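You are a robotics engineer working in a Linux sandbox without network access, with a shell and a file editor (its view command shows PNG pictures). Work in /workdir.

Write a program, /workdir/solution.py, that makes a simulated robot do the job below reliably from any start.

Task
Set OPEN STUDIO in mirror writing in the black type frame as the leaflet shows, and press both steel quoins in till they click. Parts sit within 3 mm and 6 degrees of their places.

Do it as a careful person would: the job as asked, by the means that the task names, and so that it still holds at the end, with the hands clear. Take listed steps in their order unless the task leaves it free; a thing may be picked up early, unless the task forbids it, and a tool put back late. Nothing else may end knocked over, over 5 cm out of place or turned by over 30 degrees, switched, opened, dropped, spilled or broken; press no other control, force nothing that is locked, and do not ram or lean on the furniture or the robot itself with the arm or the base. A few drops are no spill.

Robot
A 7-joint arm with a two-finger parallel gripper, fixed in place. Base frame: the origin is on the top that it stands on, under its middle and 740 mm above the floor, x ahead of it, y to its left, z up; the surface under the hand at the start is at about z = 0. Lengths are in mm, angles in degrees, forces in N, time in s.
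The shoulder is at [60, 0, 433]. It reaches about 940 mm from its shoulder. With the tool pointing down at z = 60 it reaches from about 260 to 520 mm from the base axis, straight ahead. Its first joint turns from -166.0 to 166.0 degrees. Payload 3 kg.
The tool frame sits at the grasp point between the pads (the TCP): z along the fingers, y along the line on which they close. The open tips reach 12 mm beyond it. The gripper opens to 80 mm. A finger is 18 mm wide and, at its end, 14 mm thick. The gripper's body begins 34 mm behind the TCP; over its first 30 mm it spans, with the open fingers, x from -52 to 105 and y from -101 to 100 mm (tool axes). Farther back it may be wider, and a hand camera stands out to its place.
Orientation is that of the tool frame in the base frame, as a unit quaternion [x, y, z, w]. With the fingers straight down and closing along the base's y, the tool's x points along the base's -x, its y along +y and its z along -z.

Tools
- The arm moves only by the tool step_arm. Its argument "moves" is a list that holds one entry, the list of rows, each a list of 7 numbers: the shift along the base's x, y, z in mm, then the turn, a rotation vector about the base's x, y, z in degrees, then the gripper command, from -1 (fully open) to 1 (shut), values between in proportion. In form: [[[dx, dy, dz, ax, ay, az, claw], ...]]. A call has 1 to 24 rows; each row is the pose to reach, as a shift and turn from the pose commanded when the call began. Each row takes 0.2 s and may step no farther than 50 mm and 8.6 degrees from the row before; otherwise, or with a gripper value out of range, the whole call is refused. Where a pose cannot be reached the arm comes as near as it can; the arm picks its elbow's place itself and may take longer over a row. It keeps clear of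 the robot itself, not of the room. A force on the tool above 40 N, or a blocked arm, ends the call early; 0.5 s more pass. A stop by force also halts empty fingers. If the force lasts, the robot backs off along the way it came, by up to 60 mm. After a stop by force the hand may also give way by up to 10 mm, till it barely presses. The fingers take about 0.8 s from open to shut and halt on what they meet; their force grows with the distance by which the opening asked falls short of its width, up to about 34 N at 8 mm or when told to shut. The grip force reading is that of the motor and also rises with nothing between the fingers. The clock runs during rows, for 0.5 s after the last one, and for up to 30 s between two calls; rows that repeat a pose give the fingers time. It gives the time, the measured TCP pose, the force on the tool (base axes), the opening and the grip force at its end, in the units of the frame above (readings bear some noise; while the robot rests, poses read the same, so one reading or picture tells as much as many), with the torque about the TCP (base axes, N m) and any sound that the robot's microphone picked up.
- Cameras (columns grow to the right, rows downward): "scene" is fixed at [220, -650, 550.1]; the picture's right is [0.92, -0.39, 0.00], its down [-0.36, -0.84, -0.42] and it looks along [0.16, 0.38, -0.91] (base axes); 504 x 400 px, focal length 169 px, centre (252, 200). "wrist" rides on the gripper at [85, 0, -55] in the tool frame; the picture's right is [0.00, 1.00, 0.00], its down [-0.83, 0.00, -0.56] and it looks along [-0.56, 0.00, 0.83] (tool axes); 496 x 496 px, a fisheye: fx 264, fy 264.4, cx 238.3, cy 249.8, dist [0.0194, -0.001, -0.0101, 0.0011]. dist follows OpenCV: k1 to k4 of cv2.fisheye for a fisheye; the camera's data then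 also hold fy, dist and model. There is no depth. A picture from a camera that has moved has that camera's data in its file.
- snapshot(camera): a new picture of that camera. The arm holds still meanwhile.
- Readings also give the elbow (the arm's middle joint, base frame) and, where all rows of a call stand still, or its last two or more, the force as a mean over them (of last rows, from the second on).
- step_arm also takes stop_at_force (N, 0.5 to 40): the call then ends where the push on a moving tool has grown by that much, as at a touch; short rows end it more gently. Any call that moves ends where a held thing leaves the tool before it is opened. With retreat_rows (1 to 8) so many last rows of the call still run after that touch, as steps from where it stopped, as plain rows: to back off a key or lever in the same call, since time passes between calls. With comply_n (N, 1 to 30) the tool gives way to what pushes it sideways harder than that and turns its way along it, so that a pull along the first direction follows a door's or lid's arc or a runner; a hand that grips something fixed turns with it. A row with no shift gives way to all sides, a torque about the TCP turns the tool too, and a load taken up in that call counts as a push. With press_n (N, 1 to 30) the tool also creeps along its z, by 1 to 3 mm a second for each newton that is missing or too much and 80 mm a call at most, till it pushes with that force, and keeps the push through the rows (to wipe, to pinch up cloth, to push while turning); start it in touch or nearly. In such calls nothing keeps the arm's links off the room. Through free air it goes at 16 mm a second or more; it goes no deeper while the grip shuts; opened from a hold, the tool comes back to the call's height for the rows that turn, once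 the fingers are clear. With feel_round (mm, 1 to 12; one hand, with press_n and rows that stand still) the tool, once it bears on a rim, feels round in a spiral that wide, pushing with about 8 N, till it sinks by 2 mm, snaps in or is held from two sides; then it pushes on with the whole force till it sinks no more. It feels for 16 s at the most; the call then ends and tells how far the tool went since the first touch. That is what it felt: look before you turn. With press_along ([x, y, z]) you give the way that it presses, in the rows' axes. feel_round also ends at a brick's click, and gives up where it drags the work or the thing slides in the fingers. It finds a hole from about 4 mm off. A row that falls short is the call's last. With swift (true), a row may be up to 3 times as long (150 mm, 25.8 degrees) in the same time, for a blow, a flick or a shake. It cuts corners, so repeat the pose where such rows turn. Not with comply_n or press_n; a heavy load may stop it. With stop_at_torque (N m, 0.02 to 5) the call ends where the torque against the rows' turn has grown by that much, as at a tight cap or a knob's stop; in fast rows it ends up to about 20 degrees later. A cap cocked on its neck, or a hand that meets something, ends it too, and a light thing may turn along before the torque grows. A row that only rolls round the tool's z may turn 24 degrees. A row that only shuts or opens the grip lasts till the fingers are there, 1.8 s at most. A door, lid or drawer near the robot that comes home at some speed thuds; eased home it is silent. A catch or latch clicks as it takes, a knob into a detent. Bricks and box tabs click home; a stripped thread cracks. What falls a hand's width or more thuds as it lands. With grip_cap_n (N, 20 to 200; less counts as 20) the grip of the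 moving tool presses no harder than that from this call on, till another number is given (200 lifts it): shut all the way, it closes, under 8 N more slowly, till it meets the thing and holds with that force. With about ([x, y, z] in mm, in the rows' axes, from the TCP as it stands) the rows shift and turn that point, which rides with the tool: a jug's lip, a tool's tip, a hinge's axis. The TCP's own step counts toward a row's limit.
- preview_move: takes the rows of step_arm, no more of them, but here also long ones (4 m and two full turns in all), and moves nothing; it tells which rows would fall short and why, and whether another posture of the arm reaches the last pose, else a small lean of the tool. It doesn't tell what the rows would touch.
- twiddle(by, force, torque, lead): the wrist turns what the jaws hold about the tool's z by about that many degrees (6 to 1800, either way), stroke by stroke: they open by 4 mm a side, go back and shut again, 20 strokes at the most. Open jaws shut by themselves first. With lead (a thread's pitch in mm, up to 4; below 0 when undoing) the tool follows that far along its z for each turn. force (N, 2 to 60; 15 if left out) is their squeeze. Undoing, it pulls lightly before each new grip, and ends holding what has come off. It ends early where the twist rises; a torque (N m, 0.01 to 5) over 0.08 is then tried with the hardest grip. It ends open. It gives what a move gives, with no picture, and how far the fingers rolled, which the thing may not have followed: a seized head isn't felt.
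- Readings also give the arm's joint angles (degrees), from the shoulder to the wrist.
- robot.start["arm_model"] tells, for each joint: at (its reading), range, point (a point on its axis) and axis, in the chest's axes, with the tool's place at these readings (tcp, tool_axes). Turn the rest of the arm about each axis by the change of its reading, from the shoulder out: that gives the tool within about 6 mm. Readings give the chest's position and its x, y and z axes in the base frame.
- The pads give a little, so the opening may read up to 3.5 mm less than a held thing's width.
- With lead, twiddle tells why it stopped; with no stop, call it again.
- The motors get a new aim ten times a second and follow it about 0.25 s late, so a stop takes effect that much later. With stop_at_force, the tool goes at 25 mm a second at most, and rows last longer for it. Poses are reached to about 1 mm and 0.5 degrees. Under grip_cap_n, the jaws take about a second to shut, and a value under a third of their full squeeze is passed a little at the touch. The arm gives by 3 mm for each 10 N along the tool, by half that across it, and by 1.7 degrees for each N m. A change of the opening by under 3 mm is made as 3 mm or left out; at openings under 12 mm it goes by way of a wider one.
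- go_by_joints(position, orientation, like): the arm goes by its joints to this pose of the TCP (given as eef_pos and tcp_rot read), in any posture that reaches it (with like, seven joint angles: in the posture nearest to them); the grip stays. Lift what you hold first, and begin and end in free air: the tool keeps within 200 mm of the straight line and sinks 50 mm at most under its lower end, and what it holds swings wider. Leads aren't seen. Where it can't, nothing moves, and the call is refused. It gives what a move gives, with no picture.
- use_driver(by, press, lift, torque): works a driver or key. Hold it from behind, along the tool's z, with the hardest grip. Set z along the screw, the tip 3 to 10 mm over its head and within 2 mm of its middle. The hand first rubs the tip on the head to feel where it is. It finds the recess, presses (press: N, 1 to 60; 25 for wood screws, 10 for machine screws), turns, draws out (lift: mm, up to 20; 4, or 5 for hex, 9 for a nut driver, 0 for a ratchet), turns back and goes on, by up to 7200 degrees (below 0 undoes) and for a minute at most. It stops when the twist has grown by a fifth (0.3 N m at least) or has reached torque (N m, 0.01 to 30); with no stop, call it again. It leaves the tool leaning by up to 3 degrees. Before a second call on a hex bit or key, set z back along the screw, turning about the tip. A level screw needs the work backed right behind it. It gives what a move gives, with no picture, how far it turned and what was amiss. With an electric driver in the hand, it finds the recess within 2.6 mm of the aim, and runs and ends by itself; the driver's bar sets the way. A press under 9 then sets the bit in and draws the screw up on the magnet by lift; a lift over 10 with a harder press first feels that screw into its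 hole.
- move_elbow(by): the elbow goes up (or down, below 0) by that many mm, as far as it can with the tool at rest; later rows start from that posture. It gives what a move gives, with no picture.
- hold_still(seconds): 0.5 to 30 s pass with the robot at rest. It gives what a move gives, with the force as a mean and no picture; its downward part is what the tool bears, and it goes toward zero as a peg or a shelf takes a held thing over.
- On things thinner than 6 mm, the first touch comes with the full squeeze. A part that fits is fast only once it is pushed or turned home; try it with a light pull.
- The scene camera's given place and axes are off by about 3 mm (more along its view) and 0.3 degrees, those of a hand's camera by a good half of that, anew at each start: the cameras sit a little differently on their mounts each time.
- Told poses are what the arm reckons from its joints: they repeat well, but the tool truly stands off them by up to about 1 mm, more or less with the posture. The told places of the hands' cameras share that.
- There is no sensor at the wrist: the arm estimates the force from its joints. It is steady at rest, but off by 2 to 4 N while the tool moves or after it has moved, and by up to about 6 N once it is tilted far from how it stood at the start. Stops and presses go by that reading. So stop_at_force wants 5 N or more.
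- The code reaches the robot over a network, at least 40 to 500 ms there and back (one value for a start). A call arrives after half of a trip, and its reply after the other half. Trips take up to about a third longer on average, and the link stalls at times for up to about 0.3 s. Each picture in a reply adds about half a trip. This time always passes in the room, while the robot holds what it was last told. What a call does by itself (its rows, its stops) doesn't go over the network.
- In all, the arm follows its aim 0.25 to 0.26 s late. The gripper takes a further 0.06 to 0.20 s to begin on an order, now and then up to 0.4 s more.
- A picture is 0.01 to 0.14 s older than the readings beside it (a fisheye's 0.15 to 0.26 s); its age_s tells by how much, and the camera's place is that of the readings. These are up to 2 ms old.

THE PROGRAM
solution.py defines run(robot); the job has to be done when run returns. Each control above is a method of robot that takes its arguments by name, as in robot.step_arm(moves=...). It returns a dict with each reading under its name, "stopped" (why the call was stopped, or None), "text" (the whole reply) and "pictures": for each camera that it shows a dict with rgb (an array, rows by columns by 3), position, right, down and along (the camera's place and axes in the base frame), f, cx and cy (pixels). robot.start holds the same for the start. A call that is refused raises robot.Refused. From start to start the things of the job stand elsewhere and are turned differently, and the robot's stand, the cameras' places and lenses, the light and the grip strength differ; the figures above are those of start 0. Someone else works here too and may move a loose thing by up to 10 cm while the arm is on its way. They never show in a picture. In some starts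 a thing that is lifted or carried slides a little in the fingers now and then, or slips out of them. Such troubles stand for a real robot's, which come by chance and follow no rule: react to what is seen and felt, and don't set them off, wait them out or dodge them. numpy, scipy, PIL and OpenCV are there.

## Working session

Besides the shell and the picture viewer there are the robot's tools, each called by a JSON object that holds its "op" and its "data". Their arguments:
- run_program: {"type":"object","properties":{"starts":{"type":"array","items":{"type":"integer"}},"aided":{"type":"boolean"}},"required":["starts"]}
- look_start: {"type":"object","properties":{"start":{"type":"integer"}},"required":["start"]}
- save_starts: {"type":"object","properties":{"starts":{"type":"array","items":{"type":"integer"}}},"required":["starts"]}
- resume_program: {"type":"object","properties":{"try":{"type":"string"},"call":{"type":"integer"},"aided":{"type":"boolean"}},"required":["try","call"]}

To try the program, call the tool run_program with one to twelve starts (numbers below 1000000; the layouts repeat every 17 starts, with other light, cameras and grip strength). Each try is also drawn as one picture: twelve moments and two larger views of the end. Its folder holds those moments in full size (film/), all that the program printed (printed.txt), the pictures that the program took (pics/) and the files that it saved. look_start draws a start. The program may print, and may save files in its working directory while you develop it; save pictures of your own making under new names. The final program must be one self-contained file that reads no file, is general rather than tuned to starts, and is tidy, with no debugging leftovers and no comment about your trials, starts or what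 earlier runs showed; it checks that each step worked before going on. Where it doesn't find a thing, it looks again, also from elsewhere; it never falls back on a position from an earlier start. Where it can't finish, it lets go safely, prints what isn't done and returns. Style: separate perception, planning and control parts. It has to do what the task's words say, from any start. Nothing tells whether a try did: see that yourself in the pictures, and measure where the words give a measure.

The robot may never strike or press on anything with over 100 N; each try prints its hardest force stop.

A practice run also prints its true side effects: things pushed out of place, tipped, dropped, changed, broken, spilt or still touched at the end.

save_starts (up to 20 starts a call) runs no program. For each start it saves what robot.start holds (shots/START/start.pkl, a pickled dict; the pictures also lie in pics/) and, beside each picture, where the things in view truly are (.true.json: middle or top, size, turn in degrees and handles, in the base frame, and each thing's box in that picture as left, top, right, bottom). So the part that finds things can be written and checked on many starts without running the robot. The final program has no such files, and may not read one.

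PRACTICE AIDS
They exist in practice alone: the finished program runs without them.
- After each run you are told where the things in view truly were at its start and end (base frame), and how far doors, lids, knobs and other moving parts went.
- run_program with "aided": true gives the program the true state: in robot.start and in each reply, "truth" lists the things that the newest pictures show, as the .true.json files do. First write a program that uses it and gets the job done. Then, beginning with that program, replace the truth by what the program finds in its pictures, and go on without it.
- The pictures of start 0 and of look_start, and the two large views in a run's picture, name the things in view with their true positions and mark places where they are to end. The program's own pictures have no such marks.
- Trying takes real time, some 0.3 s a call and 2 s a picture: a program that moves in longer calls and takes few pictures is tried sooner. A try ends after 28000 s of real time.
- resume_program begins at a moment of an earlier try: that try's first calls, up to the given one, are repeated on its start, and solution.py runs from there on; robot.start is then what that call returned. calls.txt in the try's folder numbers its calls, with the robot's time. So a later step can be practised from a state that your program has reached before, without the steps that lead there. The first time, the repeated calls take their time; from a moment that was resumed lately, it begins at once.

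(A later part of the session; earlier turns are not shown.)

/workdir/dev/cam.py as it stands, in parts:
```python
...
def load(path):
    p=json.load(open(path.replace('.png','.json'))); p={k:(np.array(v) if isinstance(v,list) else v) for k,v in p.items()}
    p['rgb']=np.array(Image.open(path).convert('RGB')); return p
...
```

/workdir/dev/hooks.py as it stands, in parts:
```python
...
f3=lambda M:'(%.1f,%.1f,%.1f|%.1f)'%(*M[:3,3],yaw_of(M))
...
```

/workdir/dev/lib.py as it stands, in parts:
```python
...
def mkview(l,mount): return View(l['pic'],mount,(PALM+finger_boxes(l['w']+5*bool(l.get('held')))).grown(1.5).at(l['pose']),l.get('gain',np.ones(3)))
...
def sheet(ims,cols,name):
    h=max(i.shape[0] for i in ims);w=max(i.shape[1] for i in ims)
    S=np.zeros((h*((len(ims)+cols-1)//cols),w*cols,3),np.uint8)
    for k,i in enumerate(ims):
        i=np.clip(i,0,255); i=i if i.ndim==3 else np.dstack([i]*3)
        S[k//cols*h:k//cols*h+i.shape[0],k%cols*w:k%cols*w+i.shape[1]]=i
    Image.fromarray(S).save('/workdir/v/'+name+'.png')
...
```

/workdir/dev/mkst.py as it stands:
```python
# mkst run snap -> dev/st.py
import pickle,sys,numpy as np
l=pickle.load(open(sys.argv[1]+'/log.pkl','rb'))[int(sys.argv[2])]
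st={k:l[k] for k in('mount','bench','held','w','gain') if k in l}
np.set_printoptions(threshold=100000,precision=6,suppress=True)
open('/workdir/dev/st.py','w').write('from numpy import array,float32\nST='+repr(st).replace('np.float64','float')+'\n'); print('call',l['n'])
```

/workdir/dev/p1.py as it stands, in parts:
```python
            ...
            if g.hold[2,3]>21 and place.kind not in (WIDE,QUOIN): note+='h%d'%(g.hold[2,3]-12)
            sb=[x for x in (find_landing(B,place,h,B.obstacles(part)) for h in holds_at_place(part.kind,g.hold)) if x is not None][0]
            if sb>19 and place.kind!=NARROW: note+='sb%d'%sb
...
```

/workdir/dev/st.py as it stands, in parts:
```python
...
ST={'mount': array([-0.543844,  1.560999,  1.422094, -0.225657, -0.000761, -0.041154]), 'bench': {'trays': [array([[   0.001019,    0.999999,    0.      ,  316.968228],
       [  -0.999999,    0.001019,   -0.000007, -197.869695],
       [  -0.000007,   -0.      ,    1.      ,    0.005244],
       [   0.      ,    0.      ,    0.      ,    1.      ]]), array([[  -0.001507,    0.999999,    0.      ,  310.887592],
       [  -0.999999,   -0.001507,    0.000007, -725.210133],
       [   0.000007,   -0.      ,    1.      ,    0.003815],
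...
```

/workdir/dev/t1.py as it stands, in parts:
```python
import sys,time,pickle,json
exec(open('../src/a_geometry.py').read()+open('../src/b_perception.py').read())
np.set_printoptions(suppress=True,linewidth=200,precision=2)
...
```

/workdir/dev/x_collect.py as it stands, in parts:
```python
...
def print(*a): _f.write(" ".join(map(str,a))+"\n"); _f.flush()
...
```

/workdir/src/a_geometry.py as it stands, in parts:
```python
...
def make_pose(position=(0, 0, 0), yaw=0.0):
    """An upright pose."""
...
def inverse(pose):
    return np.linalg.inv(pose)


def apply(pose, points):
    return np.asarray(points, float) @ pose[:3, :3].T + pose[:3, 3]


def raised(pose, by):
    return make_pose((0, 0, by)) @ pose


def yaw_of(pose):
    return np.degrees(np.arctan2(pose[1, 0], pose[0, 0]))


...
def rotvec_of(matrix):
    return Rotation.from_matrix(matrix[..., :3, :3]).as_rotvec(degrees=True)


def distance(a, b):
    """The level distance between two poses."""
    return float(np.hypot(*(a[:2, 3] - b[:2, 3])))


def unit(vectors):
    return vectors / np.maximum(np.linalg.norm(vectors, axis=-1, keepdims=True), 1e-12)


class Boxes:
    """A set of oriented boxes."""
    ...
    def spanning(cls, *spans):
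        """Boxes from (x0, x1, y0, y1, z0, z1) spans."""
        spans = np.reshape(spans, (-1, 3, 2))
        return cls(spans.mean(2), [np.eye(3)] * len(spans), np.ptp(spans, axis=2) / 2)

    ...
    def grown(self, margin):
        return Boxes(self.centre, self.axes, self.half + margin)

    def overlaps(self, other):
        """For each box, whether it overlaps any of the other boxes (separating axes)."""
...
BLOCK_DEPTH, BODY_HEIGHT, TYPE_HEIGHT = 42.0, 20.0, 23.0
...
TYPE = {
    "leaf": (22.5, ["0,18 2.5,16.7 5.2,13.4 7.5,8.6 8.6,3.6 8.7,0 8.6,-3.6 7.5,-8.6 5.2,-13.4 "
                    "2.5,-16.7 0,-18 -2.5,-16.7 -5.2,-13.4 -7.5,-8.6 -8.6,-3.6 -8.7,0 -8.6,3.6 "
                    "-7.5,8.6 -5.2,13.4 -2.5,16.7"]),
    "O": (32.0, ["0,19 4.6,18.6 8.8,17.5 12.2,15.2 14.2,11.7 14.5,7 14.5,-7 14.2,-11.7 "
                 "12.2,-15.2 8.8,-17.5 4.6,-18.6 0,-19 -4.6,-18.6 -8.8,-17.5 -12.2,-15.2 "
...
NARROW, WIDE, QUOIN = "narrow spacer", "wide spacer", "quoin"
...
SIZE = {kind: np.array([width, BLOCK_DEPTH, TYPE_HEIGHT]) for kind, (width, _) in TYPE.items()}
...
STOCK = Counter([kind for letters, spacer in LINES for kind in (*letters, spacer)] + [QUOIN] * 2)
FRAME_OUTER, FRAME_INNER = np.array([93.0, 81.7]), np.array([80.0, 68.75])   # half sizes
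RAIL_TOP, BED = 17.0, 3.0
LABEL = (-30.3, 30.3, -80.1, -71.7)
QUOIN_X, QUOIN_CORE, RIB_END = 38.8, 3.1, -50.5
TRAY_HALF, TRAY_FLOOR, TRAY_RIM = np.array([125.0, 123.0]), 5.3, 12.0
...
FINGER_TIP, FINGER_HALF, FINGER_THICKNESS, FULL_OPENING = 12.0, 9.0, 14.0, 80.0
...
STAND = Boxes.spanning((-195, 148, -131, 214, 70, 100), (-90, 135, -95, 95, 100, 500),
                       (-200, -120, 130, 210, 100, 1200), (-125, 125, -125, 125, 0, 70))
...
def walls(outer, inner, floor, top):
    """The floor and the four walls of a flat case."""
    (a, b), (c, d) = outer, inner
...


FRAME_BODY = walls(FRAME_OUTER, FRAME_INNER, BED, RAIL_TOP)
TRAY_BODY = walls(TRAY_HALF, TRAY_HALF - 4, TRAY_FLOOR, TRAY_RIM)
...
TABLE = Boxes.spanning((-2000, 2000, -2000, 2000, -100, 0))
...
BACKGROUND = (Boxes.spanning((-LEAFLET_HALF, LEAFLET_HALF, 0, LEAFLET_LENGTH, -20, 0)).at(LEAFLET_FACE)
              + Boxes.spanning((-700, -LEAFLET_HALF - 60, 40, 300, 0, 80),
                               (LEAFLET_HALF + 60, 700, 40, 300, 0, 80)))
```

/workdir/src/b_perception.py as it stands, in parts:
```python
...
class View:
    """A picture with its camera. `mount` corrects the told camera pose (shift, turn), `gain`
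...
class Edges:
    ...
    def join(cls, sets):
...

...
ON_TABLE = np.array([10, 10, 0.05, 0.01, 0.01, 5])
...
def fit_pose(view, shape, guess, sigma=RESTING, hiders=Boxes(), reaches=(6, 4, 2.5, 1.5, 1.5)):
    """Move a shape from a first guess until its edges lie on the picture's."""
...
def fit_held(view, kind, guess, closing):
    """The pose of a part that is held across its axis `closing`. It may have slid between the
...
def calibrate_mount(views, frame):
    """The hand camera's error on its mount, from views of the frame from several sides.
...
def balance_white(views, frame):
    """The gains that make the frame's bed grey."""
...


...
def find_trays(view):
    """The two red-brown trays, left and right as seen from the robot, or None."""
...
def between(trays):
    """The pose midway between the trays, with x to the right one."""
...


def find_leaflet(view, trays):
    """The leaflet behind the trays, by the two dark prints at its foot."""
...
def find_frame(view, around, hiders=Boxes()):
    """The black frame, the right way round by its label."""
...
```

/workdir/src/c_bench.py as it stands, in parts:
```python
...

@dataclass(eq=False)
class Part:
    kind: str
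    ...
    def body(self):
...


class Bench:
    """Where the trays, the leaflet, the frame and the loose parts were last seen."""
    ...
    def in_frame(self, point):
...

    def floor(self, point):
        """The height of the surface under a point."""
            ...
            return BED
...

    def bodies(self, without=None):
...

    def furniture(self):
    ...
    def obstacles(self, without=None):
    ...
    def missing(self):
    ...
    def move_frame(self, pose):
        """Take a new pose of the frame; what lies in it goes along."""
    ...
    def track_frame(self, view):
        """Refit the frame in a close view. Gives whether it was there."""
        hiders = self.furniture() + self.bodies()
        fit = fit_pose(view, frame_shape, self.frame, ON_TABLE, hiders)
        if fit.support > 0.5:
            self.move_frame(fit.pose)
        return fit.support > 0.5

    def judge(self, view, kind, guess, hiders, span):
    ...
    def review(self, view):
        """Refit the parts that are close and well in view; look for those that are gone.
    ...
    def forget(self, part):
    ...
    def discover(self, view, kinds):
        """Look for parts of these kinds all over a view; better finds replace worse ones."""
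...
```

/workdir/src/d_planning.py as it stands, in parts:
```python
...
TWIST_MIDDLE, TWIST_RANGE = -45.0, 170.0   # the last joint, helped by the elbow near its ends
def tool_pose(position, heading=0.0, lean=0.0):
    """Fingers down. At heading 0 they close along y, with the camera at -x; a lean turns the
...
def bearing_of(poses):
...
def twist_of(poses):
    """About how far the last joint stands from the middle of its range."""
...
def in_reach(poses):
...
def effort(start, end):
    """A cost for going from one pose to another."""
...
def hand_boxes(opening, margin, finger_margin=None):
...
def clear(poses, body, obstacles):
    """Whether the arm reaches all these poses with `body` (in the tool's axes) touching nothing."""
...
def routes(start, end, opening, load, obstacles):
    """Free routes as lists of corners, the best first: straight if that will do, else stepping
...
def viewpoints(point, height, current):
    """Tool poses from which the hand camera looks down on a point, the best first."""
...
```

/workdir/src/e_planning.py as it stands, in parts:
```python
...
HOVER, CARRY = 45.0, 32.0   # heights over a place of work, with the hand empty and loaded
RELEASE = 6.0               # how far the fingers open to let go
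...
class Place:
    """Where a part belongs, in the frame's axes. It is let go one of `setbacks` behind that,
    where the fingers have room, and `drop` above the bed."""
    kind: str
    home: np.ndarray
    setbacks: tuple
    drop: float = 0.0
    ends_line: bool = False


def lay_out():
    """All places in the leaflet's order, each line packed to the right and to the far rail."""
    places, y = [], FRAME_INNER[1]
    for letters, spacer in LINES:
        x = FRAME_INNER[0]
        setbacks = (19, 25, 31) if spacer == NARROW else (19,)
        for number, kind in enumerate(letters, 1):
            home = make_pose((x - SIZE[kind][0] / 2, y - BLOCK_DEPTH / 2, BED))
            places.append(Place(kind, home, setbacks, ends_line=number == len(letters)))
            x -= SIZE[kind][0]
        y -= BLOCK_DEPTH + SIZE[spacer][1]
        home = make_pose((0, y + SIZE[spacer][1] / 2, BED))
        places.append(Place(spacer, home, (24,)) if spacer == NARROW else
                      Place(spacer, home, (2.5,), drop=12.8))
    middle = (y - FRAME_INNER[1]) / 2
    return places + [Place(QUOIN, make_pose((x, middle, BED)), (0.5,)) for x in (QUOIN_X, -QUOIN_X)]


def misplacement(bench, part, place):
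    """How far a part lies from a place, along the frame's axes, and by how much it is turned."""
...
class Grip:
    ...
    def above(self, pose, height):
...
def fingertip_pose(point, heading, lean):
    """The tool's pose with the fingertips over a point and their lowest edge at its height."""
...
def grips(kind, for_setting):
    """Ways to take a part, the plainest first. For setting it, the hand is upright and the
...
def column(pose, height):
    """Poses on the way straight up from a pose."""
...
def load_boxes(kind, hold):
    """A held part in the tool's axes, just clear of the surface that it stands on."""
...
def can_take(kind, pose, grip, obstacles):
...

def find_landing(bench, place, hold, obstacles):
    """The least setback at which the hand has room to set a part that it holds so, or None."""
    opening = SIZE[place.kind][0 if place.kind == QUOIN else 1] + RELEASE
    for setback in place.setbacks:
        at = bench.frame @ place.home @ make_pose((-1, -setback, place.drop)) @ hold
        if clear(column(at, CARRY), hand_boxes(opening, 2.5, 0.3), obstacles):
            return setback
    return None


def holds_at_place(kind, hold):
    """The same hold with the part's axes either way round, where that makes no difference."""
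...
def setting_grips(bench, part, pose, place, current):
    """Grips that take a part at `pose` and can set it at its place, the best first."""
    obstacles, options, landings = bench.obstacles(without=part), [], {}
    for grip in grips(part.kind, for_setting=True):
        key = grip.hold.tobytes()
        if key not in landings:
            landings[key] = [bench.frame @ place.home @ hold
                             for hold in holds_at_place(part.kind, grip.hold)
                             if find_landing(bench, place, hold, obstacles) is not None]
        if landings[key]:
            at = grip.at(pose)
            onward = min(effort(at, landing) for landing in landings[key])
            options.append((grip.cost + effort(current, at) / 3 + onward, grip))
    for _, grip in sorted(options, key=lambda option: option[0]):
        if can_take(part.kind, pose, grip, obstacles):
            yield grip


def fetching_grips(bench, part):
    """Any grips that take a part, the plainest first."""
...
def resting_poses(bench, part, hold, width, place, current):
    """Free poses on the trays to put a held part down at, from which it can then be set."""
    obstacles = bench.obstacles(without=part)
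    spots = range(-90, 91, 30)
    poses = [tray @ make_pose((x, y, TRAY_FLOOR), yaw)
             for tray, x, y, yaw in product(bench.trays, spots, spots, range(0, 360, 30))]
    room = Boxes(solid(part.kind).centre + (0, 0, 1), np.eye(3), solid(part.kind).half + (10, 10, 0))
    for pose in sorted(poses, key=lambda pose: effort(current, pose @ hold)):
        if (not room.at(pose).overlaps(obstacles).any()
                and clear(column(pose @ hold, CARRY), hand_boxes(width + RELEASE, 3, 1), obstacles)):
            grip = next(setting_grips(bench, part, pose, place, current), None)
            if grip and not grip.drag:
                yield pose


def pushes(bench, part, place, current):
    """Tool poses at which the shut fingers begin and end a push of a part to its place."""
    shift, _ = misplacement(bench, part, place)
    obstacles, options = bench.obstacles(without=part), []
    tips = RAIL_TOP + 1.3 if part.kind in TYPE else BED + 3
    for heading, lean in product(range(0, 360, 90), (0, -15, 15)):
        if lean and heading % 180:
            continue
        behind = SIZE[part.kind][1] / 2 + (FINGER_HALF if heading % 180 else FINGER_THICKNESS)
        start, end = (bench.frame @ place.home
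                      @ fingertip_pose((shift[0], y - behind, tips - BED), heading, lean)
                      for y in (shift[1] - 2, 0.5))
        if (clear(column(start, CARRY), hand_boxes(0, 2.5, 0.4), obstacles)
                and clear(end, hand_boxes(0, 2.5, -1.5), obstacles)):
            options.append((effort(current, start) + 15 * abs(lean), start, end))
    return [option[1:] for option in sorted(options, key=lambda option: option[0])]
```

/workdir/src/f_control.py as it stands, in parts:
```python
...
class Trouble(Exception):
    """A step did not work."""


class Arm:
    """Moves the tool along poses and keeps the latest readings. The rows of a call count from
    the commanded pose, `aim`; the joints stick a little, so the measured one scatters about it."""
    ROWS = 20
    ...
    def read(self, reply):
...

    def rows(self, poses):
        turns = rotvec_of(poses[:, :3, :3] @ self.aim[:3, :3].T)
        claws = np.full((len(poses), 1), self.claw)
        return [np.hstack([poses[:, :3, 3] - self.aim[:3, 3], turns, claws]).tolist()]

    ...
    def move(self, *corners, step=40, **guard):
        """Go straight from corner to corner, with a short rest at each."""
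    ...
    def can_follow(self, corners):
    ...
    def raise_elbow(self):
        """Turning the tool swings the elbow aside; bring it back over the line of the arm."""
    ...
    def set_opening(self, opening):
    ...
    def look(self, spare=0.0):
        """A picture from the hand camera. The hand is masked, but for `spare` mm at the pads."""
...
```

```bash
cd /workdir && grep -c 'stopped in' runs/009_start0/dev.txt; grep 'stopped in' runs/013_start0/dev.txt runs/009_start0/dev.txt | cut -c1-420; cat > dev/h5.py <<'EOF'
exec(open('/workdir/dev/lib.py').read())
L=pickle.load(open('runs/013_start0/log.pkl','rb'))
def bench(l):
    b=l['bench']; B=Bench(b['trays'],b['leaflet'],b['frame']); B.parts=[Part(*p) for p in b['parts']]; return B
for n in (4,7,10):
    l=L[n]; B=bench(l); f=fit_pose(mkview(l,l['mount']),frame_shape,B.frame,ON_TABLE,B.furniture()+B.bodies()); print(n,f.support,f.agreeing,f.seen)
l=L[17]; B=bench(l); kind,hold,c=l['held']; v=mkview(l,l['mount']); part=min((p for p in B.parts if p.kind==QUOIN),key=lambda p:distance(p.pose,l['pose']))
f=fit_held(v,kind,l['pose']@inverse(hold),c); hold=inverse(f.pose)@l['pose']; place=lay_out()[14]
at=B.frame@place.home@make_pose((-1,-.5,0))@hold
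hb=hand_boxes(51.6,2.5,.3).at(column(at,CARRY))
for nm,o in [('frame',FRAME_BODY.at(B.frame)),('furn',B.furniture())]+[(p.kind,p.body()) for p in B.parts if p is not part]:
    h=hb.overlaps(o)
    if h.any(): print(nm,np.nonzero(h)[0])
for n in (14,15,22,23): print(n,[(t['name'][:6],t['centre'],t['foot_top_z'],t['tilt']) for t in L[n]['truth'] if 'wide' in t['name'] or 'quoin' in t['name']])
sheet([cv2.resize(L[n]['pic']['rgb'][60:400,80:420],None,fx=1.6,fy=1.6,interpolation=cv2.INTER_CUBIC) for n in (15,17,23)],3,'h5')
EOF
python3 dev/h5.py
```

```text
0
runs/013_start0/dev.txt:116   856s push_home 2 F[  0.59 -55.07  18.53] f [-0.6  1.1  1.4] w 0.0 26.6 stopped in row 2: the force on the tool changed by as much as was asked; the commanded pose now lies on the row's line, as far along as the tool got {'stopped in row 2': "the force on the tool changed by as much as was asked; the commanded pose now lies on the row's line, as far along as the tool got"} 
4 0.46495014991903466 0.7393687927652394 0.5671140939597316
7 0.48963030702980387 0.6733077649052801 0.38926174496644295
10 0.5810942508817002 0.6869182456391199 0.39932885906040266
14 [('wide s', [273.0, -458.0, 11.0], [3.0, 20.0], 0), ('spring', [400.0, -650.0, 14.0], [5.0, 23.0], 0)]
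15 [('wide s', [274.0, -458.0, 11.0], [3.0, 20.0], 0), ('spring', [400.0, -650.0, 14.0], [5.0, 23.0], 0)]
22 [('wide s', [275.0, -458.0, 11.0], [3.0, 20.0], 0), ('spring', [255.0, -497.0, 13.0], [4.0, 22.0], 0)]
23 [('wide s', [275.0, -458.0, 11.0], [3.0, 20.0], 0), ('spring', [256.0, -497.0, 13.0], [4.0, 22.0], 0)]
```

View /workdir/v/h5.png

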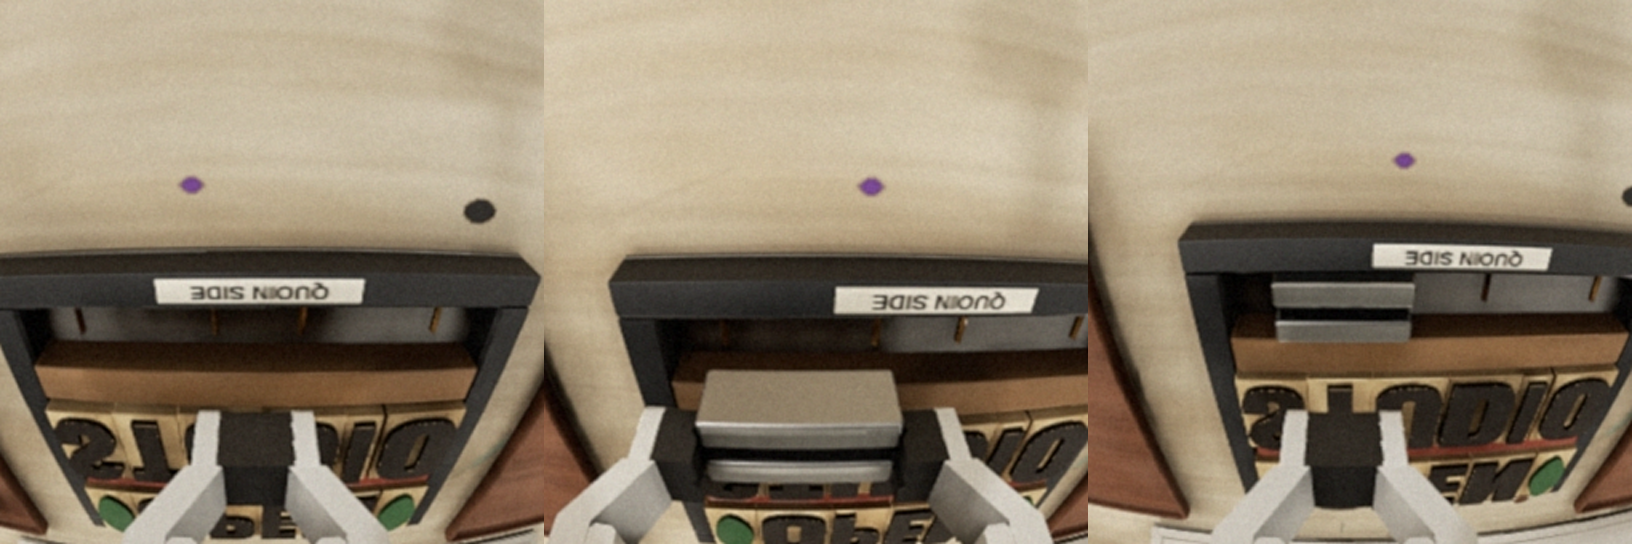

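```bash
cd /workdir && cat >> dev/h5.py <<'EOF'
print(find_landing(B,place,hold,B.obstacles(without=part)), in_reach(column(at,CARRY)))
for nm,o in [('stand',STAND.grown(4)),('table',TABLE),('tray',TRAY_BODY.at(B.trays))]: print(nm,np.nonzero(hb.overlaps(o))[0])
print(f3(inverse(B.frame)@at),[f3(inverse(B.frame)@p.pose) for p in B.parts if p.kind in(QUOIN,WIDE)])
print([t for t in L[12]['truth'] if 'spacer' in t['name']])
EOF
python3 dev/h5.py | tail -6
```

```text
0.5 [ True  True  True  True]
stand []
table []
tray []
(36.9,-55.8,23.3|-90.0) ['(0.6,-37.9,3.2|-0.5)', '(284.2,84.1,5.2|179.2)', '(39.0,-56.4,35.0|0.1)']
[{'name': 'narrow spacer bar', 'centre': [332.0, -456.0, 11.0], 'size': [158.0, 12.0, 16.0], 'yaw': -89.0, 'tilt': 0, 'foot_top_z': [3.0, 20.0]}, {'name': 'wide spacer bar', 'centre': [345.0, -705.0, 13.0], 'size': [158.0, 16.0, 16.0], 'yaw': -90.0, 'tilt': 0, 'foot_top_z': [5.0, 22.0]}, {'name': 'spacer tray', 'centre': [315.0, -725.0, 6.0], 'size': [255.0, 250.0, 11.0], 'yaw': -90.0, 'tilt': 0, 'foot_top_z': [0.0, 11.0]}]
```

```bash
cd /workdir && cat > src/g_job.py <<'EOF'


# ======================================================================================
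# Control: the job
# ======================================================================================

GUARD = 8.0                # a push that ends a careful move, in N
PRESSES = (24.0, 38.0, None)   # for a quoin; the last goes on to the arm's own limit
OVERVIEW, SEARCH_HEIGHT = 340.0, 160.0
STEPS_PER_PLACE = 30


class Job:
    def __init__(self, robot):
        self.robot, self.arm = robot, Arm(robot)
        self.places = lay_out()
        self.bench = None
        self.held = self.hold = self.grip = None   # the part in the hand, and how it is held

    # ---- getting about ----

    def travel(self, goal, obstacles=None):
        """Go to a pose by a free route. Gives False, without moving, if there is none."""
        arm = self.arm
        obstacles = obstacles or self.bench.obstacles(without=self.held)
        load = load_boxes(self.held.kind, self.hold) if self.held else Boxes()
        for route in routes(arm.aim, goal, arm.opening, load, obstacles):
            if arm.can_follow(route):
                arrived = arm.move(*route, step=25 if self.held else 40)
                self.check_hold()
                if not arrived:
                    self.rise(20)
                    raise Trouble("the arm did not get through")
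                arm.raise_elbow()
                return True
        return False

    def visit(self, goals, obstacles=None):
        """Go to the first of some poses that can be reached and take a picture there."""
        known = obstacles or self.bench.obstacles(without=self.held)
        free = (goal for goal in goals if clear(goal, hand_boxes(self.arm.opening, 8), known))
        if any(self.travel(goal, known) for goal in islice(free, 6)):
            return self.arm.look()
        return None

    def rise(self, height):
        self.arm.move(raised(self.arm.aim, height), step=15)
        self.check_hold()

    # ---- looking ----

    def survey(self):
        """Find the trays, the leaflet and the frame, calibrate the hand camera, find the parts."""
        self.rise(max(0.0, OVERVIEW - self.arm.pose[2, 3]))
        self.bench = self.map_bench(self.spot_trays())
        self.calibrate()
        for tray, y in product(self.bench.trays, (40, -110)):
            self.search_at(apply(tray, (0, y, 0)), STOCK)

    def spot_trays(self):
        """The trays in the scene camera's picture; the arm swings aside if it hides them."""
        start, picture = self.arm.aim, self.robot.start["pictures"]["scene"]
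        for swing in (0, 35, -35, 70, -70):
            if swing:
                self.travel(make_pose((0, 0, 60), swing) @ start, STAND.grown(4))
                picture = self.robot.snapshot(camera="scene")["pictures"]["scene"]
            trays = find_trays(View(picture))
            if trays:
                return trays
        raise Trouble("the trays were not found")

    def map_bench(self, trays):
        """Fit the trays, the leaflet and the frame in a view from high above them."""
        middle = between(trays)
        rough = STAND.grown(4) + TABLE + BACKGROUND.at(middle @ make_pose((0, 125, 0)))
        goals = [tool_pose(apply(middle, (0, y, OVERVIEW)), yaw_of(middle) + 90 + turn)
                 for turn, y in product((0, 30, -30, 60, -60), (0, 40))]
        for first in range(0, len(goals), 2):
            view = self.visit(goals[first:], rough)
            if view:
                fitted = [fit_pose(view, tray_shape, tray, ON_TABLE, reaches=(10, 6, 4, 2.5, 1.5))
                          for tray in trays]
                trays = [fit.pose if fit.support > 0.4 else tray for fit, tray in zip(fitted, trays)]
                leaflet, frame = find_leaflet(view, trays), find_frame(view, middle[:3, 3])
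                if min(leaflet.support, frame.support) > 0.5:
                    return Bench(trays, leaflet.pose, frame.pose)
        raise Trouble("the frame or the leaflet was not found")

    def calibrate(self):
        """Look at the frame from four sides to find how the hand camera sits on its mount."""
        arm, bench = self.arm, self.bench
        for heights in ((90, 120, 160), (130, 170)):
            centre, now = bench.frame[:2, 3], twist_of(arm.pose)
            heading = bearing_of(tool_pose((*centre, 0))) - TWIST_MIDDLE
            twists = sorted((-135, -45, 45, 135), key=lambda t: (abs(t - now) > 45, t * np.sign(now)))
            views = [self.visit([tool_pose((*centre, z), heading - twist) for z in heights])
                     for twist in twists]
            views = [view for view in views if view]
            if len(views) > 1:
                mount, frame, support = calibrate_mount(views, bench.frame)
                if support > 0.5:
                    arm.mount, arm.gain, bench.frame = mount, balance_white(views, frame), frame
                    return
            self.find_frame_again()
        raise Trouble("the hand camera could not be calibrated")

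    def find_frame_again(self):
        bench = self.bench
        for height in (240, 300):
            view = self.visit(viewpoints(bench.frame[:3, 3], height, self.arm.pose))
            if view:
                fit = find_frame(view, bench.frame[:3, 3], bench.furniture())
                if fit.support > 0.5:
                    bench.move_frame(fit.pose)
                    return
        raise Trouble("the frame was lost from sight")

    def inspect_frame(self):
        """A picture from where the hand is, to which the frame's pose is refitted."""
        view = self.arm.look(2.5 if self.held else 0)
        if not self.bench.track_frame(view):
            self.find_frame_again()
            raise Trouble("the frame was not where it had been")
        return view

    def search_at(self, point, kinds):
        view = self.visit(viewpoints(point, SEARCH_HEIGHT, self.arm.pose))
        if view:
            self.bench.review(view)
            self.bench.discover(view, kinds)

    def find(self, kind):
        """Look for a missing part where it was last seen, then around there, then everywhere."""
        bench, middle = self.bench, between(self.bench.trays)
        self.arm.set_opening(FULL_OPENING)
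        points = [apply(middle, (x, y, 0)) for y in (20, -110, -230) for x in range(-400, 401, 133)]
        last = bench.last_seen.get(kind, self.arm.pose)[:3, 3]
        points.sort(key=lambda point: np.hypot(*(point - last)[:2]))
        for point in [last] + points:
            self.search_at(point, bench.missing())
            if kind not in bench.missing():
                return
        raise Missing(f"no {kind} part was found")

    def verify(self, part):
        """See where a part lies now that it has been handled."""
        bench = self.bench
        view = self.inspect_frame() if bench.in_frame(part.pose[:3, 3]) else self.arm.look()
        if part not in bench.review(view) and part in bench.parts:
            self.search_at(part.pose[:3, 3], bench.missing())

    # ---- handling parts ----

    def check_hold(self):
        arm, part = self.arm, self.held
        if part and ("left" in (arm.reply["stopped"] or "") or arm.opening < self.grip.width - 5):
            part.pose, self.held = arm.pose @ inverse(self.hold), None
            self.bench.forget(part)
            self.rise(HOVER)
            raise Trouble(f"the {part.kind} part slipped out")

    def approach(self, part, options):
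        """Hover over a part, ready for the first grip that `options` gives and the arm can reach,
        and see that the part is still there. Gives that grip, or None if there is none."""
        arm, bench = self.arm, self.bench
        for _ in range(4):
            for grip in islice(options(), 8):
                arm.set_opening(grip.opening)
                if self.travel(grip.above(part.pose, HOVER)):
                    break
            else:
                return None
            before = part.pose
            if part not in bench.review(arm.look()):
                if part in bench.parts:
                    self.search_at(before[:3, 3], bench.missing())
                raise Trouble(f"the {part.kind} part was not where it had been")
            if distance(before, part.pose) < 6 and can_take(part.kind, part.pose, grip,
                                                            bench.obstacles(without=part)):
                return grip
        raise Trouble(f"the {part.kind} part could not be approached")

    def take(self, part, options):
        """Pick a part up. Gives False if none of the grips from `options` can be made."""
        arm, grip = self.arm, self.approach(part, options)
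        if not grip:
            return False
        arm.move(grip.above(part.pose, 30), step=10)
        if not arm.move(grip.at(part.pose), step=4, stop_at_force=GUARD):
            arm.move(grip.above(part.pose, HOVER), step=10)
            raise Trouble(f"the fingers met something beside the {part.kind} part")
        arm.set_opening(0)
        if not -4 < arm.opening - grip.width < (grip.opening - grip.width - 4 if grip.skew else 1.5):
            arm.set_opening(grip.opening)
            arm.move(grip.above(part.pose, HOVER), step=10)
            raise Trouble(f"the grip on the {part.kind} part failed")
        error = (inverse(grip.at(part.pose)) @ arm.pose)[:3, 3]
        self.held, self.grip, self.hold = part, grip, grip.hold @ make_pose(error * (1, 0, 1))
        arm.move(grip.above(part.pose, 1), grip.above(part.pose, CARRY), step=8)
        self.check_hold()
        return True

    def let_go(self):
        """Open the fingers, rise, and see where the part has come to lie."""
        arm, part = self.arm, self.held
        pose, self.held = arm.pose @ inverse(self.hold), None
        part.pose = make_pose((*pose[:2, 3], self.bench.floor(pose[:3, 3])), yaw_of(pose))
        arm.set_opening(self.grip.width + RELEASE)
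        self.rise(HOVER)
        self.verify(part)

    def put_aside(self, place=None):
        """Put the held part down on a tray, so that it can be taken afresh for a place."""
        arm = self.arm
        poses = resting_poses(self.bench, self.held, self.hold, self.grip.width, place, arm.pose)
        for pose in islice(poses, 6):
            if self.travel(raised(pose @ self.hold, CARRY)):
                self.lower(raised(pose @ self.hold, -0.3))
                self.let_go()
                return
        raise Trouble(f"there is no room to put the {self.held.kind} part down")

    def lower(self, pose):
        came = self.arm.move(pose, step=3, stop_at_force=GUARD)
        self.check_hold()
        return came

    def hover_over(self, place):
        """Carry the held part over its place and see how it sits in the fingers. Gives the setback
        at which to set it down, or None if the hand has no room."""
        arm, bench, part = self.arm, self.bench, self.held
        for hold in sorted(holds_at_place(part.kind, self.hold),
                           key=lambda hold: effort(arm.pose, bench.frame @ place.home @ hold)):
            setback = find_landing(bench, part, place, hold)
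            if setback is not None and self.travel(
                    bench.frame @ place.home @ make_pose((0, -setback, CARRY)) @ hold):
                self.hold, part.pose = hold, arm.pose @ inverse(hold)
                fit = fit_held(self.inspect_frame(), part.kind, part.pose, self.grip.closing)
                self.hold = inverse(fit.pose) @ arm.pose
                return find_landing(bench, part, place, self.hold)
        return None

    def land(self, place):
        """Set the held part down in the frame. Gives False if the hand has no room for that."""
        setback = self.hover_over(place)
        if setback is None:
            return False
        poses = [self.bench.frame @ place.home @ make_pose((x, -setback, z)) @ self.hold
                 for x, z in landing_way(place, setback)]
        self.arm.move(poses[0], step=10)
        for before, pose in zip(poses, poses[1:]):
            if pose[2, 3] > before[2, 3] - 0.5:
                self.arm.move(pose, step=0.7, stop_at_force=6)
            elif not self.lower(pose) and self.arm.pose[2, 3] > poses[-1][2, 3] + 3:
                self.rise(poses[0][2, 3] - self.arm.pose[2, 3])
                place.bumps += 1
                if place.bumps % 2 == 0:
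                    return False
                raise Trouble(f"the {self.held.kind} part met something in the frame")
        self.let_go()
        return True

    def push_home(self, part, place):
        """Push a part to its place with the shut fingers. Gives False if they have no room."""
        arm = self.arm
        arm.set_opening(0)
        for start, end in pushes(self.bench, part, place, arm.pose):
            if self.travel(raised(start, CARRY)):
                break
        else:
            return False
        place.pushed += 1
        if arm.move(start, step=4, stop_at_force=GUARD):
            back, begun = unit((start - end)[:3, 3]), arm.pose
            if distance(start, end) < 8 or arm.move(make_pose(3 * back) @ end, step=3,
                                                    stop_at_force=GUARD):
                arm.move(end, step=0.7, stop_at_force=6)
            part.pose = make_pose(-back * max(0.0, distance(begun, arm.pose) - 2)) @ part.pose
            arm.move(make_pose(2 * back) @ arm.aim)
        self.rise(HOVER)
        self.verify(part)
        return True

    def press_in(self, part, place):
        """Press a quoin down with the shut fingers, harder each time, until it clicks."""
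        arm = self.arm
        arm.set_opening(0)
        for top in presses(self.bench, part, arm.pose):
            if self.travel(raised(top, CARRY)):
                break
        else:
            raise Trouble("there is no room to press the quoin")
        arm.move(raised(top, 4), step=4, stop_at_force=GUARD)
        for force in PRESSES:
            arm.move(raised(top, -22), step=1.5, **({"stop_at_force": force} if force else {}))
            place.locked = arm.heard("click")
            arm.move(raised(top, 4), step=4)
            if place.locked:
                break
        self.rise(HOVER)
        self.verify(part)
        if not place.locked:
            raise Trouble("the quoin did not click")

    # ---- the sequence ----

    def advance(self, place):
        """Take the next step toward filling a place."""
        bench = self.bench
        if self.held:
            if self.held.kind != place.kind:
                self.put_aside()
            elif not self.land(place):
                self.put_aside(place)
            return
        part = part_for(bench, place, self.places)
        if part is None:
            self.find(place.kind)
        elif place.kind == QUOIN and is_home(bench, part, place):
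            self.press_in(part, place)
        elif not (lined_up(bench, part, place) and self.push_home(part, place)):
            place.pushed = 0
            if self.take(part, lambda: setting_grips(bench, part, part.pose, place, self.arm.pose)):
                return
            if not self.take(part, lambda: fetching_grips(bench, part)):
                raise Trouble(f"the {part.kind} part cannot be reached")
            self.put_aside(place)

    def open_places(self):
        return [place for place in self.places if not is_done(self.bench, place)]

    def set_forme(self):
        """Fill the places in their order, and look the whole frame over at the end."""
        for _ in range(3):
            while self.open_places():
                place = self.open_places()[0]
                place.steps += 1
                try:
                    self.advance(place)
                except Missing:
                    raise
                except Trouble as trouble:
                    place.trouble = trouble
                if place.steps > STEPS_PER_PLACE and not is_done(self.bench, place):
                    raise Trouble(f"the {place.kind} part could not be set: {place.trouble}")
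            self.arm.set_opening(FULL_OPENING)
            self.search_at(self.bench.frame[:3, 3], [])
            if not self.open_places():
                return

    def withdraw(self):
        """Put down what the hand still holds and lift it clear."""
        if self.held:
            try:
                self.put_aside()
            except Trouble:
                if self.held:
                    self.lower(raised(self.arm.aim, -self.arm.aim[2, 3]))
                    self.arm.set_opening(self.grip.width + RELEASE)
                    self.held = None
        self.rise(max(0.0, SEARCH_HEIGHT - self.arm.pose[2, 3]))


def run(robot):
    job = Job(robot)
    try:
        job.survey()
        job.set_forme()
    except (Trouble, robot.Refused) as trouble:
        print(f"Stopped: {trouble}.")
    job.withdraw()
    undone = job.open_places() if job.bench else job.places
    print("Not done: " + ", ".join(place.kind for place in undone) if undone else
          "OPEN STUDIO is set and both quoins have clicked.")
EOF
python3 - <<'EOF'
p='src/f_control.py'; s=open(p).read()
s=s.replace('''    """A step did not work."""
''','''    """A step did not work."""


class Missing(Trouble):
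    """A part is nowhere to be seen."""
''')
s=s.replace('''    def rows(self, poses):''','''    def heard(self, sound):
        return sound in self.reply["text"].lower()

    def rows(self, poses):''')
open(p,'w').write(s)

p='src/a_geometry.py'; s=open(p).read()
s=s.replace("QUOIN_X, QUOIN_CORE, RIB_END = 38.8, 3.1, -50.5","QUOIN_X, QUOIN_CORE = 38.8, 3.1\nRIBS = Boxes.spanning(*[(x - 0.8, x + 0.8, -68.75, -50.5, 0, 9.5) for x in (-63.2, -14.4, 14.4, 63.2)])")
s=s.replace("FRAME_BODY = walls(FRAME_OUTER, FRAME_INNER, BED, RAIL_TOP)","FRAME_BODY = walls(FRAME_OUTER, FRAME_INNER, BED, RAIL_TOP) + RIBS")
s=s.replace("return Boxes(self.centre, self.axes, self.half + margin)","return Boxes(self.centre, self.axes, np.maximum(self.half + margin, 0.01))")
open(p,'w').write(s)

p='src/c_bench.py'; s=open(p).read()
s=s.replace('''        """Refit the frame in a close view. Gives whether it was there."""''','''        """Refit the frame in a close view. Gives False if the view shows that it is not there."""''')
s=s.replace("        return fit.support > 0.5\n","        return max(fit.support, fit.agreeing) > 0.5 or fit.seen < 0.25\n")
open(p,'w').write(s)

p='src/e_planning.py'; s=open(p).read()
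s=s.replace('''    """Where a part belongs, in the frame's axes. It is let go one of `setbacks` behind that,
    where the fingers have room, and `drop` above the bed."""''','''    """Where a part belongs, in the frame's axes. It is let go one of `setbacks` behind that,
    where the fingers have room, and `drop` above the bed. The last block of a line has `play`
    between its neighbour and the rail. The other fields record the work done there."""''')
s=s.replace("    ends_line: bool = False\n","    play: float = 0.0\n    steps: int = 0\n    pushed: int = 0\n    bumps: int = 0\n    locked: bool = False\n    trouble: object = None\n")
s=s.replace('''        setbacks = (19, 25, 31) if spacer == NARROW else (19,)
        for number, kind in enumerate(letters, 1):
            home = make_pose((x - SIZE[kind][0] / 2, y - BLOCK_DEPTH / 2, BED))
            places.append(Place(kind, home, setbacks, ends_line=number == len(letters)))
            x -= SIZE[kind][0]
''','''        for kind in letters:
            home = make_pose((x - SIZE[kind][0] / 2, y - BLOCK_DEPTH / 2, BED))
            places.append(Place(kind, home, (19, 25, 31, 36) if spacer == NARROW else (19,)))
            x -= SIZE[kind][0]
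        places[-1].play = x + FRAME_INNER[0]
        places[-1].setbacks += (46, 52, 58) if spacer == NARROW else ()
''')
s=s.replace('''@dataclass
class Grip:''','''def is_home(bench, part, place):
    """Whether a part lies at a place. Until it has been pushed, it must lie very near."""
    (x, y, z), turn = misplacement(bench, part, place)
    slack = 2.6 if place.pushed or place.kind == QUOIN else 1.0
    return (part.kind == place.kind and abs(x + place.play / 2) < 3 and abs(y) < slack
            and abs(z) < 3 and abs(turn) < 4)


def is_done(bench, place):
    return (any(is_home(bench, part, place) for part in bench.parts)
            and (place.locked or place.kind != QUOIN))


def lined_up(bench, part, place):
    """Whether a part lies behind its place so that a push may bring it there."""
    (x, y, z), turn = misplacement(bench, part, place)
    return (place.kind != QUOIN and place.pushed < 3 and abs(z) < 2 and abs(turn) < 8
            and -max(place.setbacks) - 6 < y < 2 and -3 < x + place.play / 2 < 2)


def part_for(bench, place, places):
    """The part to go on with for a place: one that is in the frame, else from the left first."""
    spare = [part for part in bench.parts if part.kind == place.kind
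             and not any(is_home(bench, part, other) for other in places if other is not place)]
    return min(spare, default=None, key=lambda part: (not bench.in_frame(part.pose[:3, 3]),
                                                      distance(part.pose, bench.trays[0])))


@dataclass
class Grip:''')
s=s.replace('''def find_landing(bench, place, hold, obstacles):
    """The least setback at which the hand has room to set a part that it holds so, or None."""
    opening = SIZE[place.kind][0 if place.kind == QUOIN else 1] + RELEASE
    for setback in place.setbacks:
        at = bench.frame @ place.home @ make_pose((-1, -setback, place.drop)) @ hold
        if clear(column(at, CARRY), hand_boxes(opening, 2.5, 0.3), obstacles):
            return setback
    return None
''','''def landing_way(place, setback):
    """The way down to the bed, as x and z from the place. A block comes down beside its
    neighbour and slides up to it. The last of a line does so above the rail and then sinks
    into the middle of its gap; from far behind, it slides up to the rail instead."""
    top = CARRY - 4
    if place.kind not in TYPE:
        return [(0, top), (0, place.drop)]
    if not place.play:
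        return [(-3, top), (-3, 1), (0.3, 1), (0, 0)]
    middle = -place.play / 2
    if setback > BLOCK_DEPTH:
        return [(2, top), (2, 1), (-place.play - 0.3, 1), (middle - 0.3, 0)]
    return [(-3, top), (-3, 16), (0.3, 16), (middle, 16), (middle, 0)]


def find_landing(bench, part, place, hold):
    """The least setback at which the hand has room to set a part that it holds so, or None."""
    obstacles = bench.obstacles(without=part)
    hand = hand_boxes(SIZE[place.kind][0 if place.kind == QUOIN else 1] + RELEASE, 2.5, 0.3)
    for setback in place.setbacks:
        x, z = landing_way(place, setback)[-1]
        at = bench.frame @ place.home @ make_pose((x, -setback, z)) @ hold
        if clear(column(at, CARRY), hand, obstacles):
            return setback
    return None
''')
s=s.replace("if find_landing(bench, place, hold, obstacles) is not None]","if find_landing(bench, part, place, hold) is not None]")
s=s.replace('''    """Free poses on the trays to put a held part down at, from which it can then be set."""''','''    """Free poses on the trays to put a held part down at, from which it can then be set at
    `place`, if one is given."""''')
s=s.replace('''            grip = next(setting_grips(bench, part, pose, place, current), None)
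            if grip and not grip.drag:
''','''            grip = place and next(setting_grips(bench, part, pose, place, current), None)
            if not place or grip and not grip.drag:
''')
s=s.replace("tips = RAIL_TOP + 1.3 if part.kind in TYPE else BED + 3","tips = RAIL_TOP + 1.3 if part.kind in TYPE else BED + 8")
s+='''

def presses(bench, part, current):
    """Tool poses at which the shut fingers touch the middle of a quoin's top, the best first."""
    tops = [part.pose @ fingertip_pose((0, 0, SIZE[QUOIN][2]), heading, lean)
            for heading, lean in product(range(0, 360, 45), (0, -10, 10))]
    hand, obstacles = hand_boxes(0, 2.5, 0.4), bench.obstacles(without=part)
    return sorted((top for top in tops if clear(column(raised(top, -1), CARRY), hand, obstacles)),
                  key=lambda top: effort(current, top) + 3000 * np.hypot(*top[:2, 2]))
'''
open(p,'w').write(s)
EOF
cat > dev/hooks.py <<'EOF'
import pickle,time,traceback,sys
np.set_printoptions(suppress=True,linewidth=250,precision=2)
_f=open("dev.txt","w"); LOG=[]; JOB=[None]; NCALL=[0]
def note(*a): _f.write(" ".join(map(str,a))+"\n"); _f.flush()
f3=lambda M:'(%.1f,%.1f,%.1f|%.1f)'%(*M[:3,3],yaw_of(M))
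f6=lambda M:'(%.1f,%.1f,%.1f|%.1f,%.1f,%.1f)'%(*M[:3,3],*rotvec_of(M))
v3=lambda p:'%.1f,%.1f,%.1f'%tuple(p)
KNOWN=('stopped','text','clock','eef_pos','tcp_rot','wrist_force','wrist_torque','gripper_width','grasp_force','joint angles','elbow','truth','pictures','chest position','chest axes',"joints allow a turn about the tool's z of",'mean force')
class Spy:
    def __init__(s,r): s._r=r; s.start=r.start; s.Refused=r.Refused
    def __getattr__(s,n):
        def call(**k):
            r=getattr(s._r,n)(**k); NCALL[0]+=1; j=JOB[0]
            if n=='snapshot':
                b=j.bench
                LOG.append(dict(n=NCALL[0],tag=sys._getframe(2).f_code.co_name+'/'+sys._getframe(3).f_code.co_name,pic=r['pictures'][k['camera']],pose=j.arm.pose,w=j.arm.opening,truth=r.get('truth'),mount=j.arm.mount,gain=j.arm.gain,
                    held=j.held and (j.held.kind,j.hold,j.grip.closing),grip=j.held and vars(j.grip),places=[(p.pushed,p.locked) for p in j.places],
                    bench=b and dict(trays=b.trays,leaflet=b.leaflet,frame=b.frame,parts=[(p.kind,p.pose,p.quality) for p in b.parts])))
                note(NCALL[0],' snap',len(LOG)-1,LOG[-1]['tag'])
            elif n=='preview_move':
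                if r.get('would fall short'): note(NCALL[0],' PREVIEW',r['text'][:100].replace('\n',' '))
            else:
                p=np.array(r['eef_pos']); F=np.array(r['wrist_force']); w=''
                if j.bench is not None:
                    q=apply(inverse(j.bench.frame),p)
                    if np.hypot(*q[:2])<130: p=q; F=j.bench.frame[:3,:3].T@F; w='F'
                fr=sys._getframe(1)
                while not isinstance(fr.f_locals.get('self'),Job) and fr.f_back: fr=fr.f_back
                extra={a:b for a,b in r.items() if a not in KNOWN and not a.startswith('stopped in') and n!='move_elbow'}
                st=(r['stopped'] or '').replace("the force on the tool changed by as much as was asked; the commanded pose now lies on the row's line, as far along as the tool got",'GUARD')
                note(NCALL[0],' %.0fs'%r['clock'],fr.f_code.co_name if n=='step_arm' else n,w+v3(p),'f',v3(F),'w',r['gripper_width'],st and 'STOP '+st,extra and 'EXTRA '+str(extra) or '',np.round(r['joint angles']).astype(int).tolist() if fr.f_code.co_name=='travel' else '')
            return r
        return call
def _wrap(obj,name,show):
    old=obj[name] if isinstance(obj,dict) else getattr(obj,name)
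    def new(*a,**k):
        r=old(*a,**k); show(r,*a,**k); return r
    obj.__setitem__(name,new) if isinstance(obj,dict) else setattr(obj,name,new)
def _held(r,v,kind,g,c):
    e=inverse(g)@r.pose; note('   SLID' if np.linalg.norm(e[:3,3])>2 or np.linalg.norm(rotvec_of(e))>2.5 or r.agreeing<.6 else '   held',kind,f6(e),'%.2f'%r.agreeing)
_wrap(globals(),'fit_held',_held)
_wrap(globals(),'calibrate_mount',lambda r,v,f:note('   mount',r[0],f3(r[1]),'%.2f'%r[2],len(v)))
_wrap(globals(),'find_leaflet',lambda r,*a:note('   leaflet',f3(r.pose),'%.2f'%r.support))
_wrap(globals(),'find_frame',lambda r,*a:note('   frame',f3(r.pose),'%.2f'%r.support))
_wrap(Bench,'discover',lambda r,b,v,k:note('   discover missing',b.missing()))
_wrap(Bench,'forget',lambda r,b,p:note('   FORGET',p.kind,f3(p.pose)))
_wrap(Trouble,'__init__',lambda r,t,*a:note('TROUBLE',*a))
_mf=Bench.move_frame
def _move_frame(b,pose):
    e=inverse(b.frame)@pose
    if np.hypot(*e[:2,3])>1.2 or abs(yaw_of(e))>.5: note('   FRAMEMOVED',f3(e))
    _mf(b,pose)
Bench.move_frame=_move_frame
_rv=Bench.review
def _review(b,v):
    old={p:p.pose for p in b.parts}; r=_rv(b,v)
    note('   review',' '.join(p.kind[:2]+('F'+f3(inverse(b.frame)@p.pose) if b.in_frame(p.pose[:3,3]) else f3(inverse(old[p])@p.pose)) for p in r if distance(p.pose,JOB[0].arm.pose)<45 or distance(p.pose,old[p])>2)); return r
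Bench.review=_review
_adv=Job.advance
def _advance(j,place):
    if place.steps==1: note('== place',j.places.index(place),place.kind,f3(place.home))
    _adv(j,place)
Job.advance=_advance
_ap=Job.approach
def _approach(j,part,o):
    g=_ap(j,part,o)
    if g: note('   grip',part.kind,'lean %.0f drag %d skew %d axis %d h %.0f'%(np.degrees(np.arccos(min(1,-g.hold[2,2]))),g.drag,g.skew,g.closing,g.hold[2,3]))
    return g
Job.approach=_approach
_init=Job.__init__
def _jinit(j,robot):
    JOB[0]=j; _init(j,Spy(robot))
    if 'ST' in globals():
        b=ST['bench']; a=j.arm; a.mount=ST['mount']; a.gain=ST.get('gain',np.array([.96,.99,1.05]))
        j.bench=Bench(b['trays'],b['leaflet'],b['frame']); j.bench.parts=[Part(*p) for p in b['parts']]
        a.claw=1.0 if ST['held'] or ST['w']<1 else 1-ST['w']/40; j.survey=lambda:None
        for p,(n,k) in zip(j.places,ST.get('places',[(1,False)]*11)): p.pushed,p.locked=n,k
        if ST['held']:
            kind,j.hold,c=ST['held']; j.held=min((p for p in j.bench.parts if p.kind==kind),key=lambda p:distance(p.pose,a.pose))
            j.grip=Grip(**ST['grip']) if ST.get('grip') else grips(kind,True)[0]
Job.__init__=_jinit
_run=run
def run(robot):
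    try: _run(robot)
    except Exception: note('CRASH',traceback.format_exc())
    finally:
        j=JOB[0]
        if j.bench: note('END',*['%s%s'%(p.kind[:2],f3(inverse(j.bench.frame)@p.pose)) for p in j.bench.parts])
        pickle.dump(LOG,open('log.pkl','wb'))
EOF
sed -i "s/'w','gain')/'w','gain','grip','places')/" dev/mkst.py
sed -i 's/find_landing(B,place,h,B.obstacles(part))/find_landing(B,part,place,h)/' dev/p1.py
python3 dev/mkst.py runs/009_start0 46; python3 dev/build.py dev/st.py dev/hooks.py; OMP_NUM_THREADS=1 timeout 550 python3 dev/p1.py
```

```text
call 501
1856 lines
0 2.2 E:d12 N:d6 O:L15h9 quoin:fetch(l30,d0,s0,a1)L15
1 5.0 E:d-6 T:fetch(l0,d0,s0,a0) I:fetch(l38,d0,s0,a1) quoin:d6L15
2 4.5 E:d-12 N:d-12 U:L15h9 D:d-12 I:fetch(l38,d0,s0,a0)L15h13 quoin:L15
3 2.0 P:d-12 E:fetch(l0,d0,s0,a0) N:d12 S:d-12 D:d6
4 1.8 E:d6 N:d6 I:d-12 quoin:fetch(l30,d6,s0,a1)L15
5 2.8 leaf:sb31 O:sb31 P:sb25 E:d6sb25 N:sb25 I:fetch(l15,d-6,s0,a0) quoin:fetch(l30,d6,s0,a1)L15
6 3.7 P:d12L30h14 E:fetch(l0,d0,s0,a0) N:d12 T:d-6 I:fetch(l44,d-6,s0,a1) quoin:d6L15
7 6.8 E:d-6 N:d-6 T:fetch(l0,d0,s0,a0) I:fetch(l49,d0,s0,a0)L15h13 quoin:d6L15
8 3.4 P:fetch(l15,d0,s0,a0) E:d6 N:d12 S:fetch(l15,d0,s0,a0) T:fetch(l0,d0,s0,a0) D:d12
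9 2.6 P:L15h9 E:d-6 N:d-6 T:d6L15h9 I:fetch(l15,d0,s0,a1)
10 4.5 E:d-6 N:d6 T:fetch(l0,d0,s0,a0) I:fetch(l44,d0,s0,a0) quoin:d6L15
11 3.9 leaf:d-6 E:d6 N:d-6L30h14 leaf:L15h9sb58 S:fetch(l38,d0,s18,a0)L15h9
12 4.4 P:d12L15h9 E:d-12 N:d-12h12 D:fetch(l0,d0,s0,a0) I:fetch(l15,d0,s0,a0)
13 9.9 O:fetch(l0,d0,s0,a0) E:d-6 N:d-6 T:fetch(l0,d0,s0,a0) I:fetch(l49,d0,s32,a0)L15h13 quoin:d6L15
14 8.3 P:d6 E:d-6 N:d-6 T:d6 I:fetch(l44,d0,s-18,a0) O:fetch(l15,d0,s0,a0) quoin:fetch(l30,d6,s0,a1)L15
15 2.8 P:fetch(l0,d0,s0,a0) E:d6 N:d6 S:fetch(l15,d0,s0,a0)
16 2.5 E:d-6 N:d6 narrow:fetch(l0,d0,s0,a1)L15 I:d-6L15h13 quoin:L15
```

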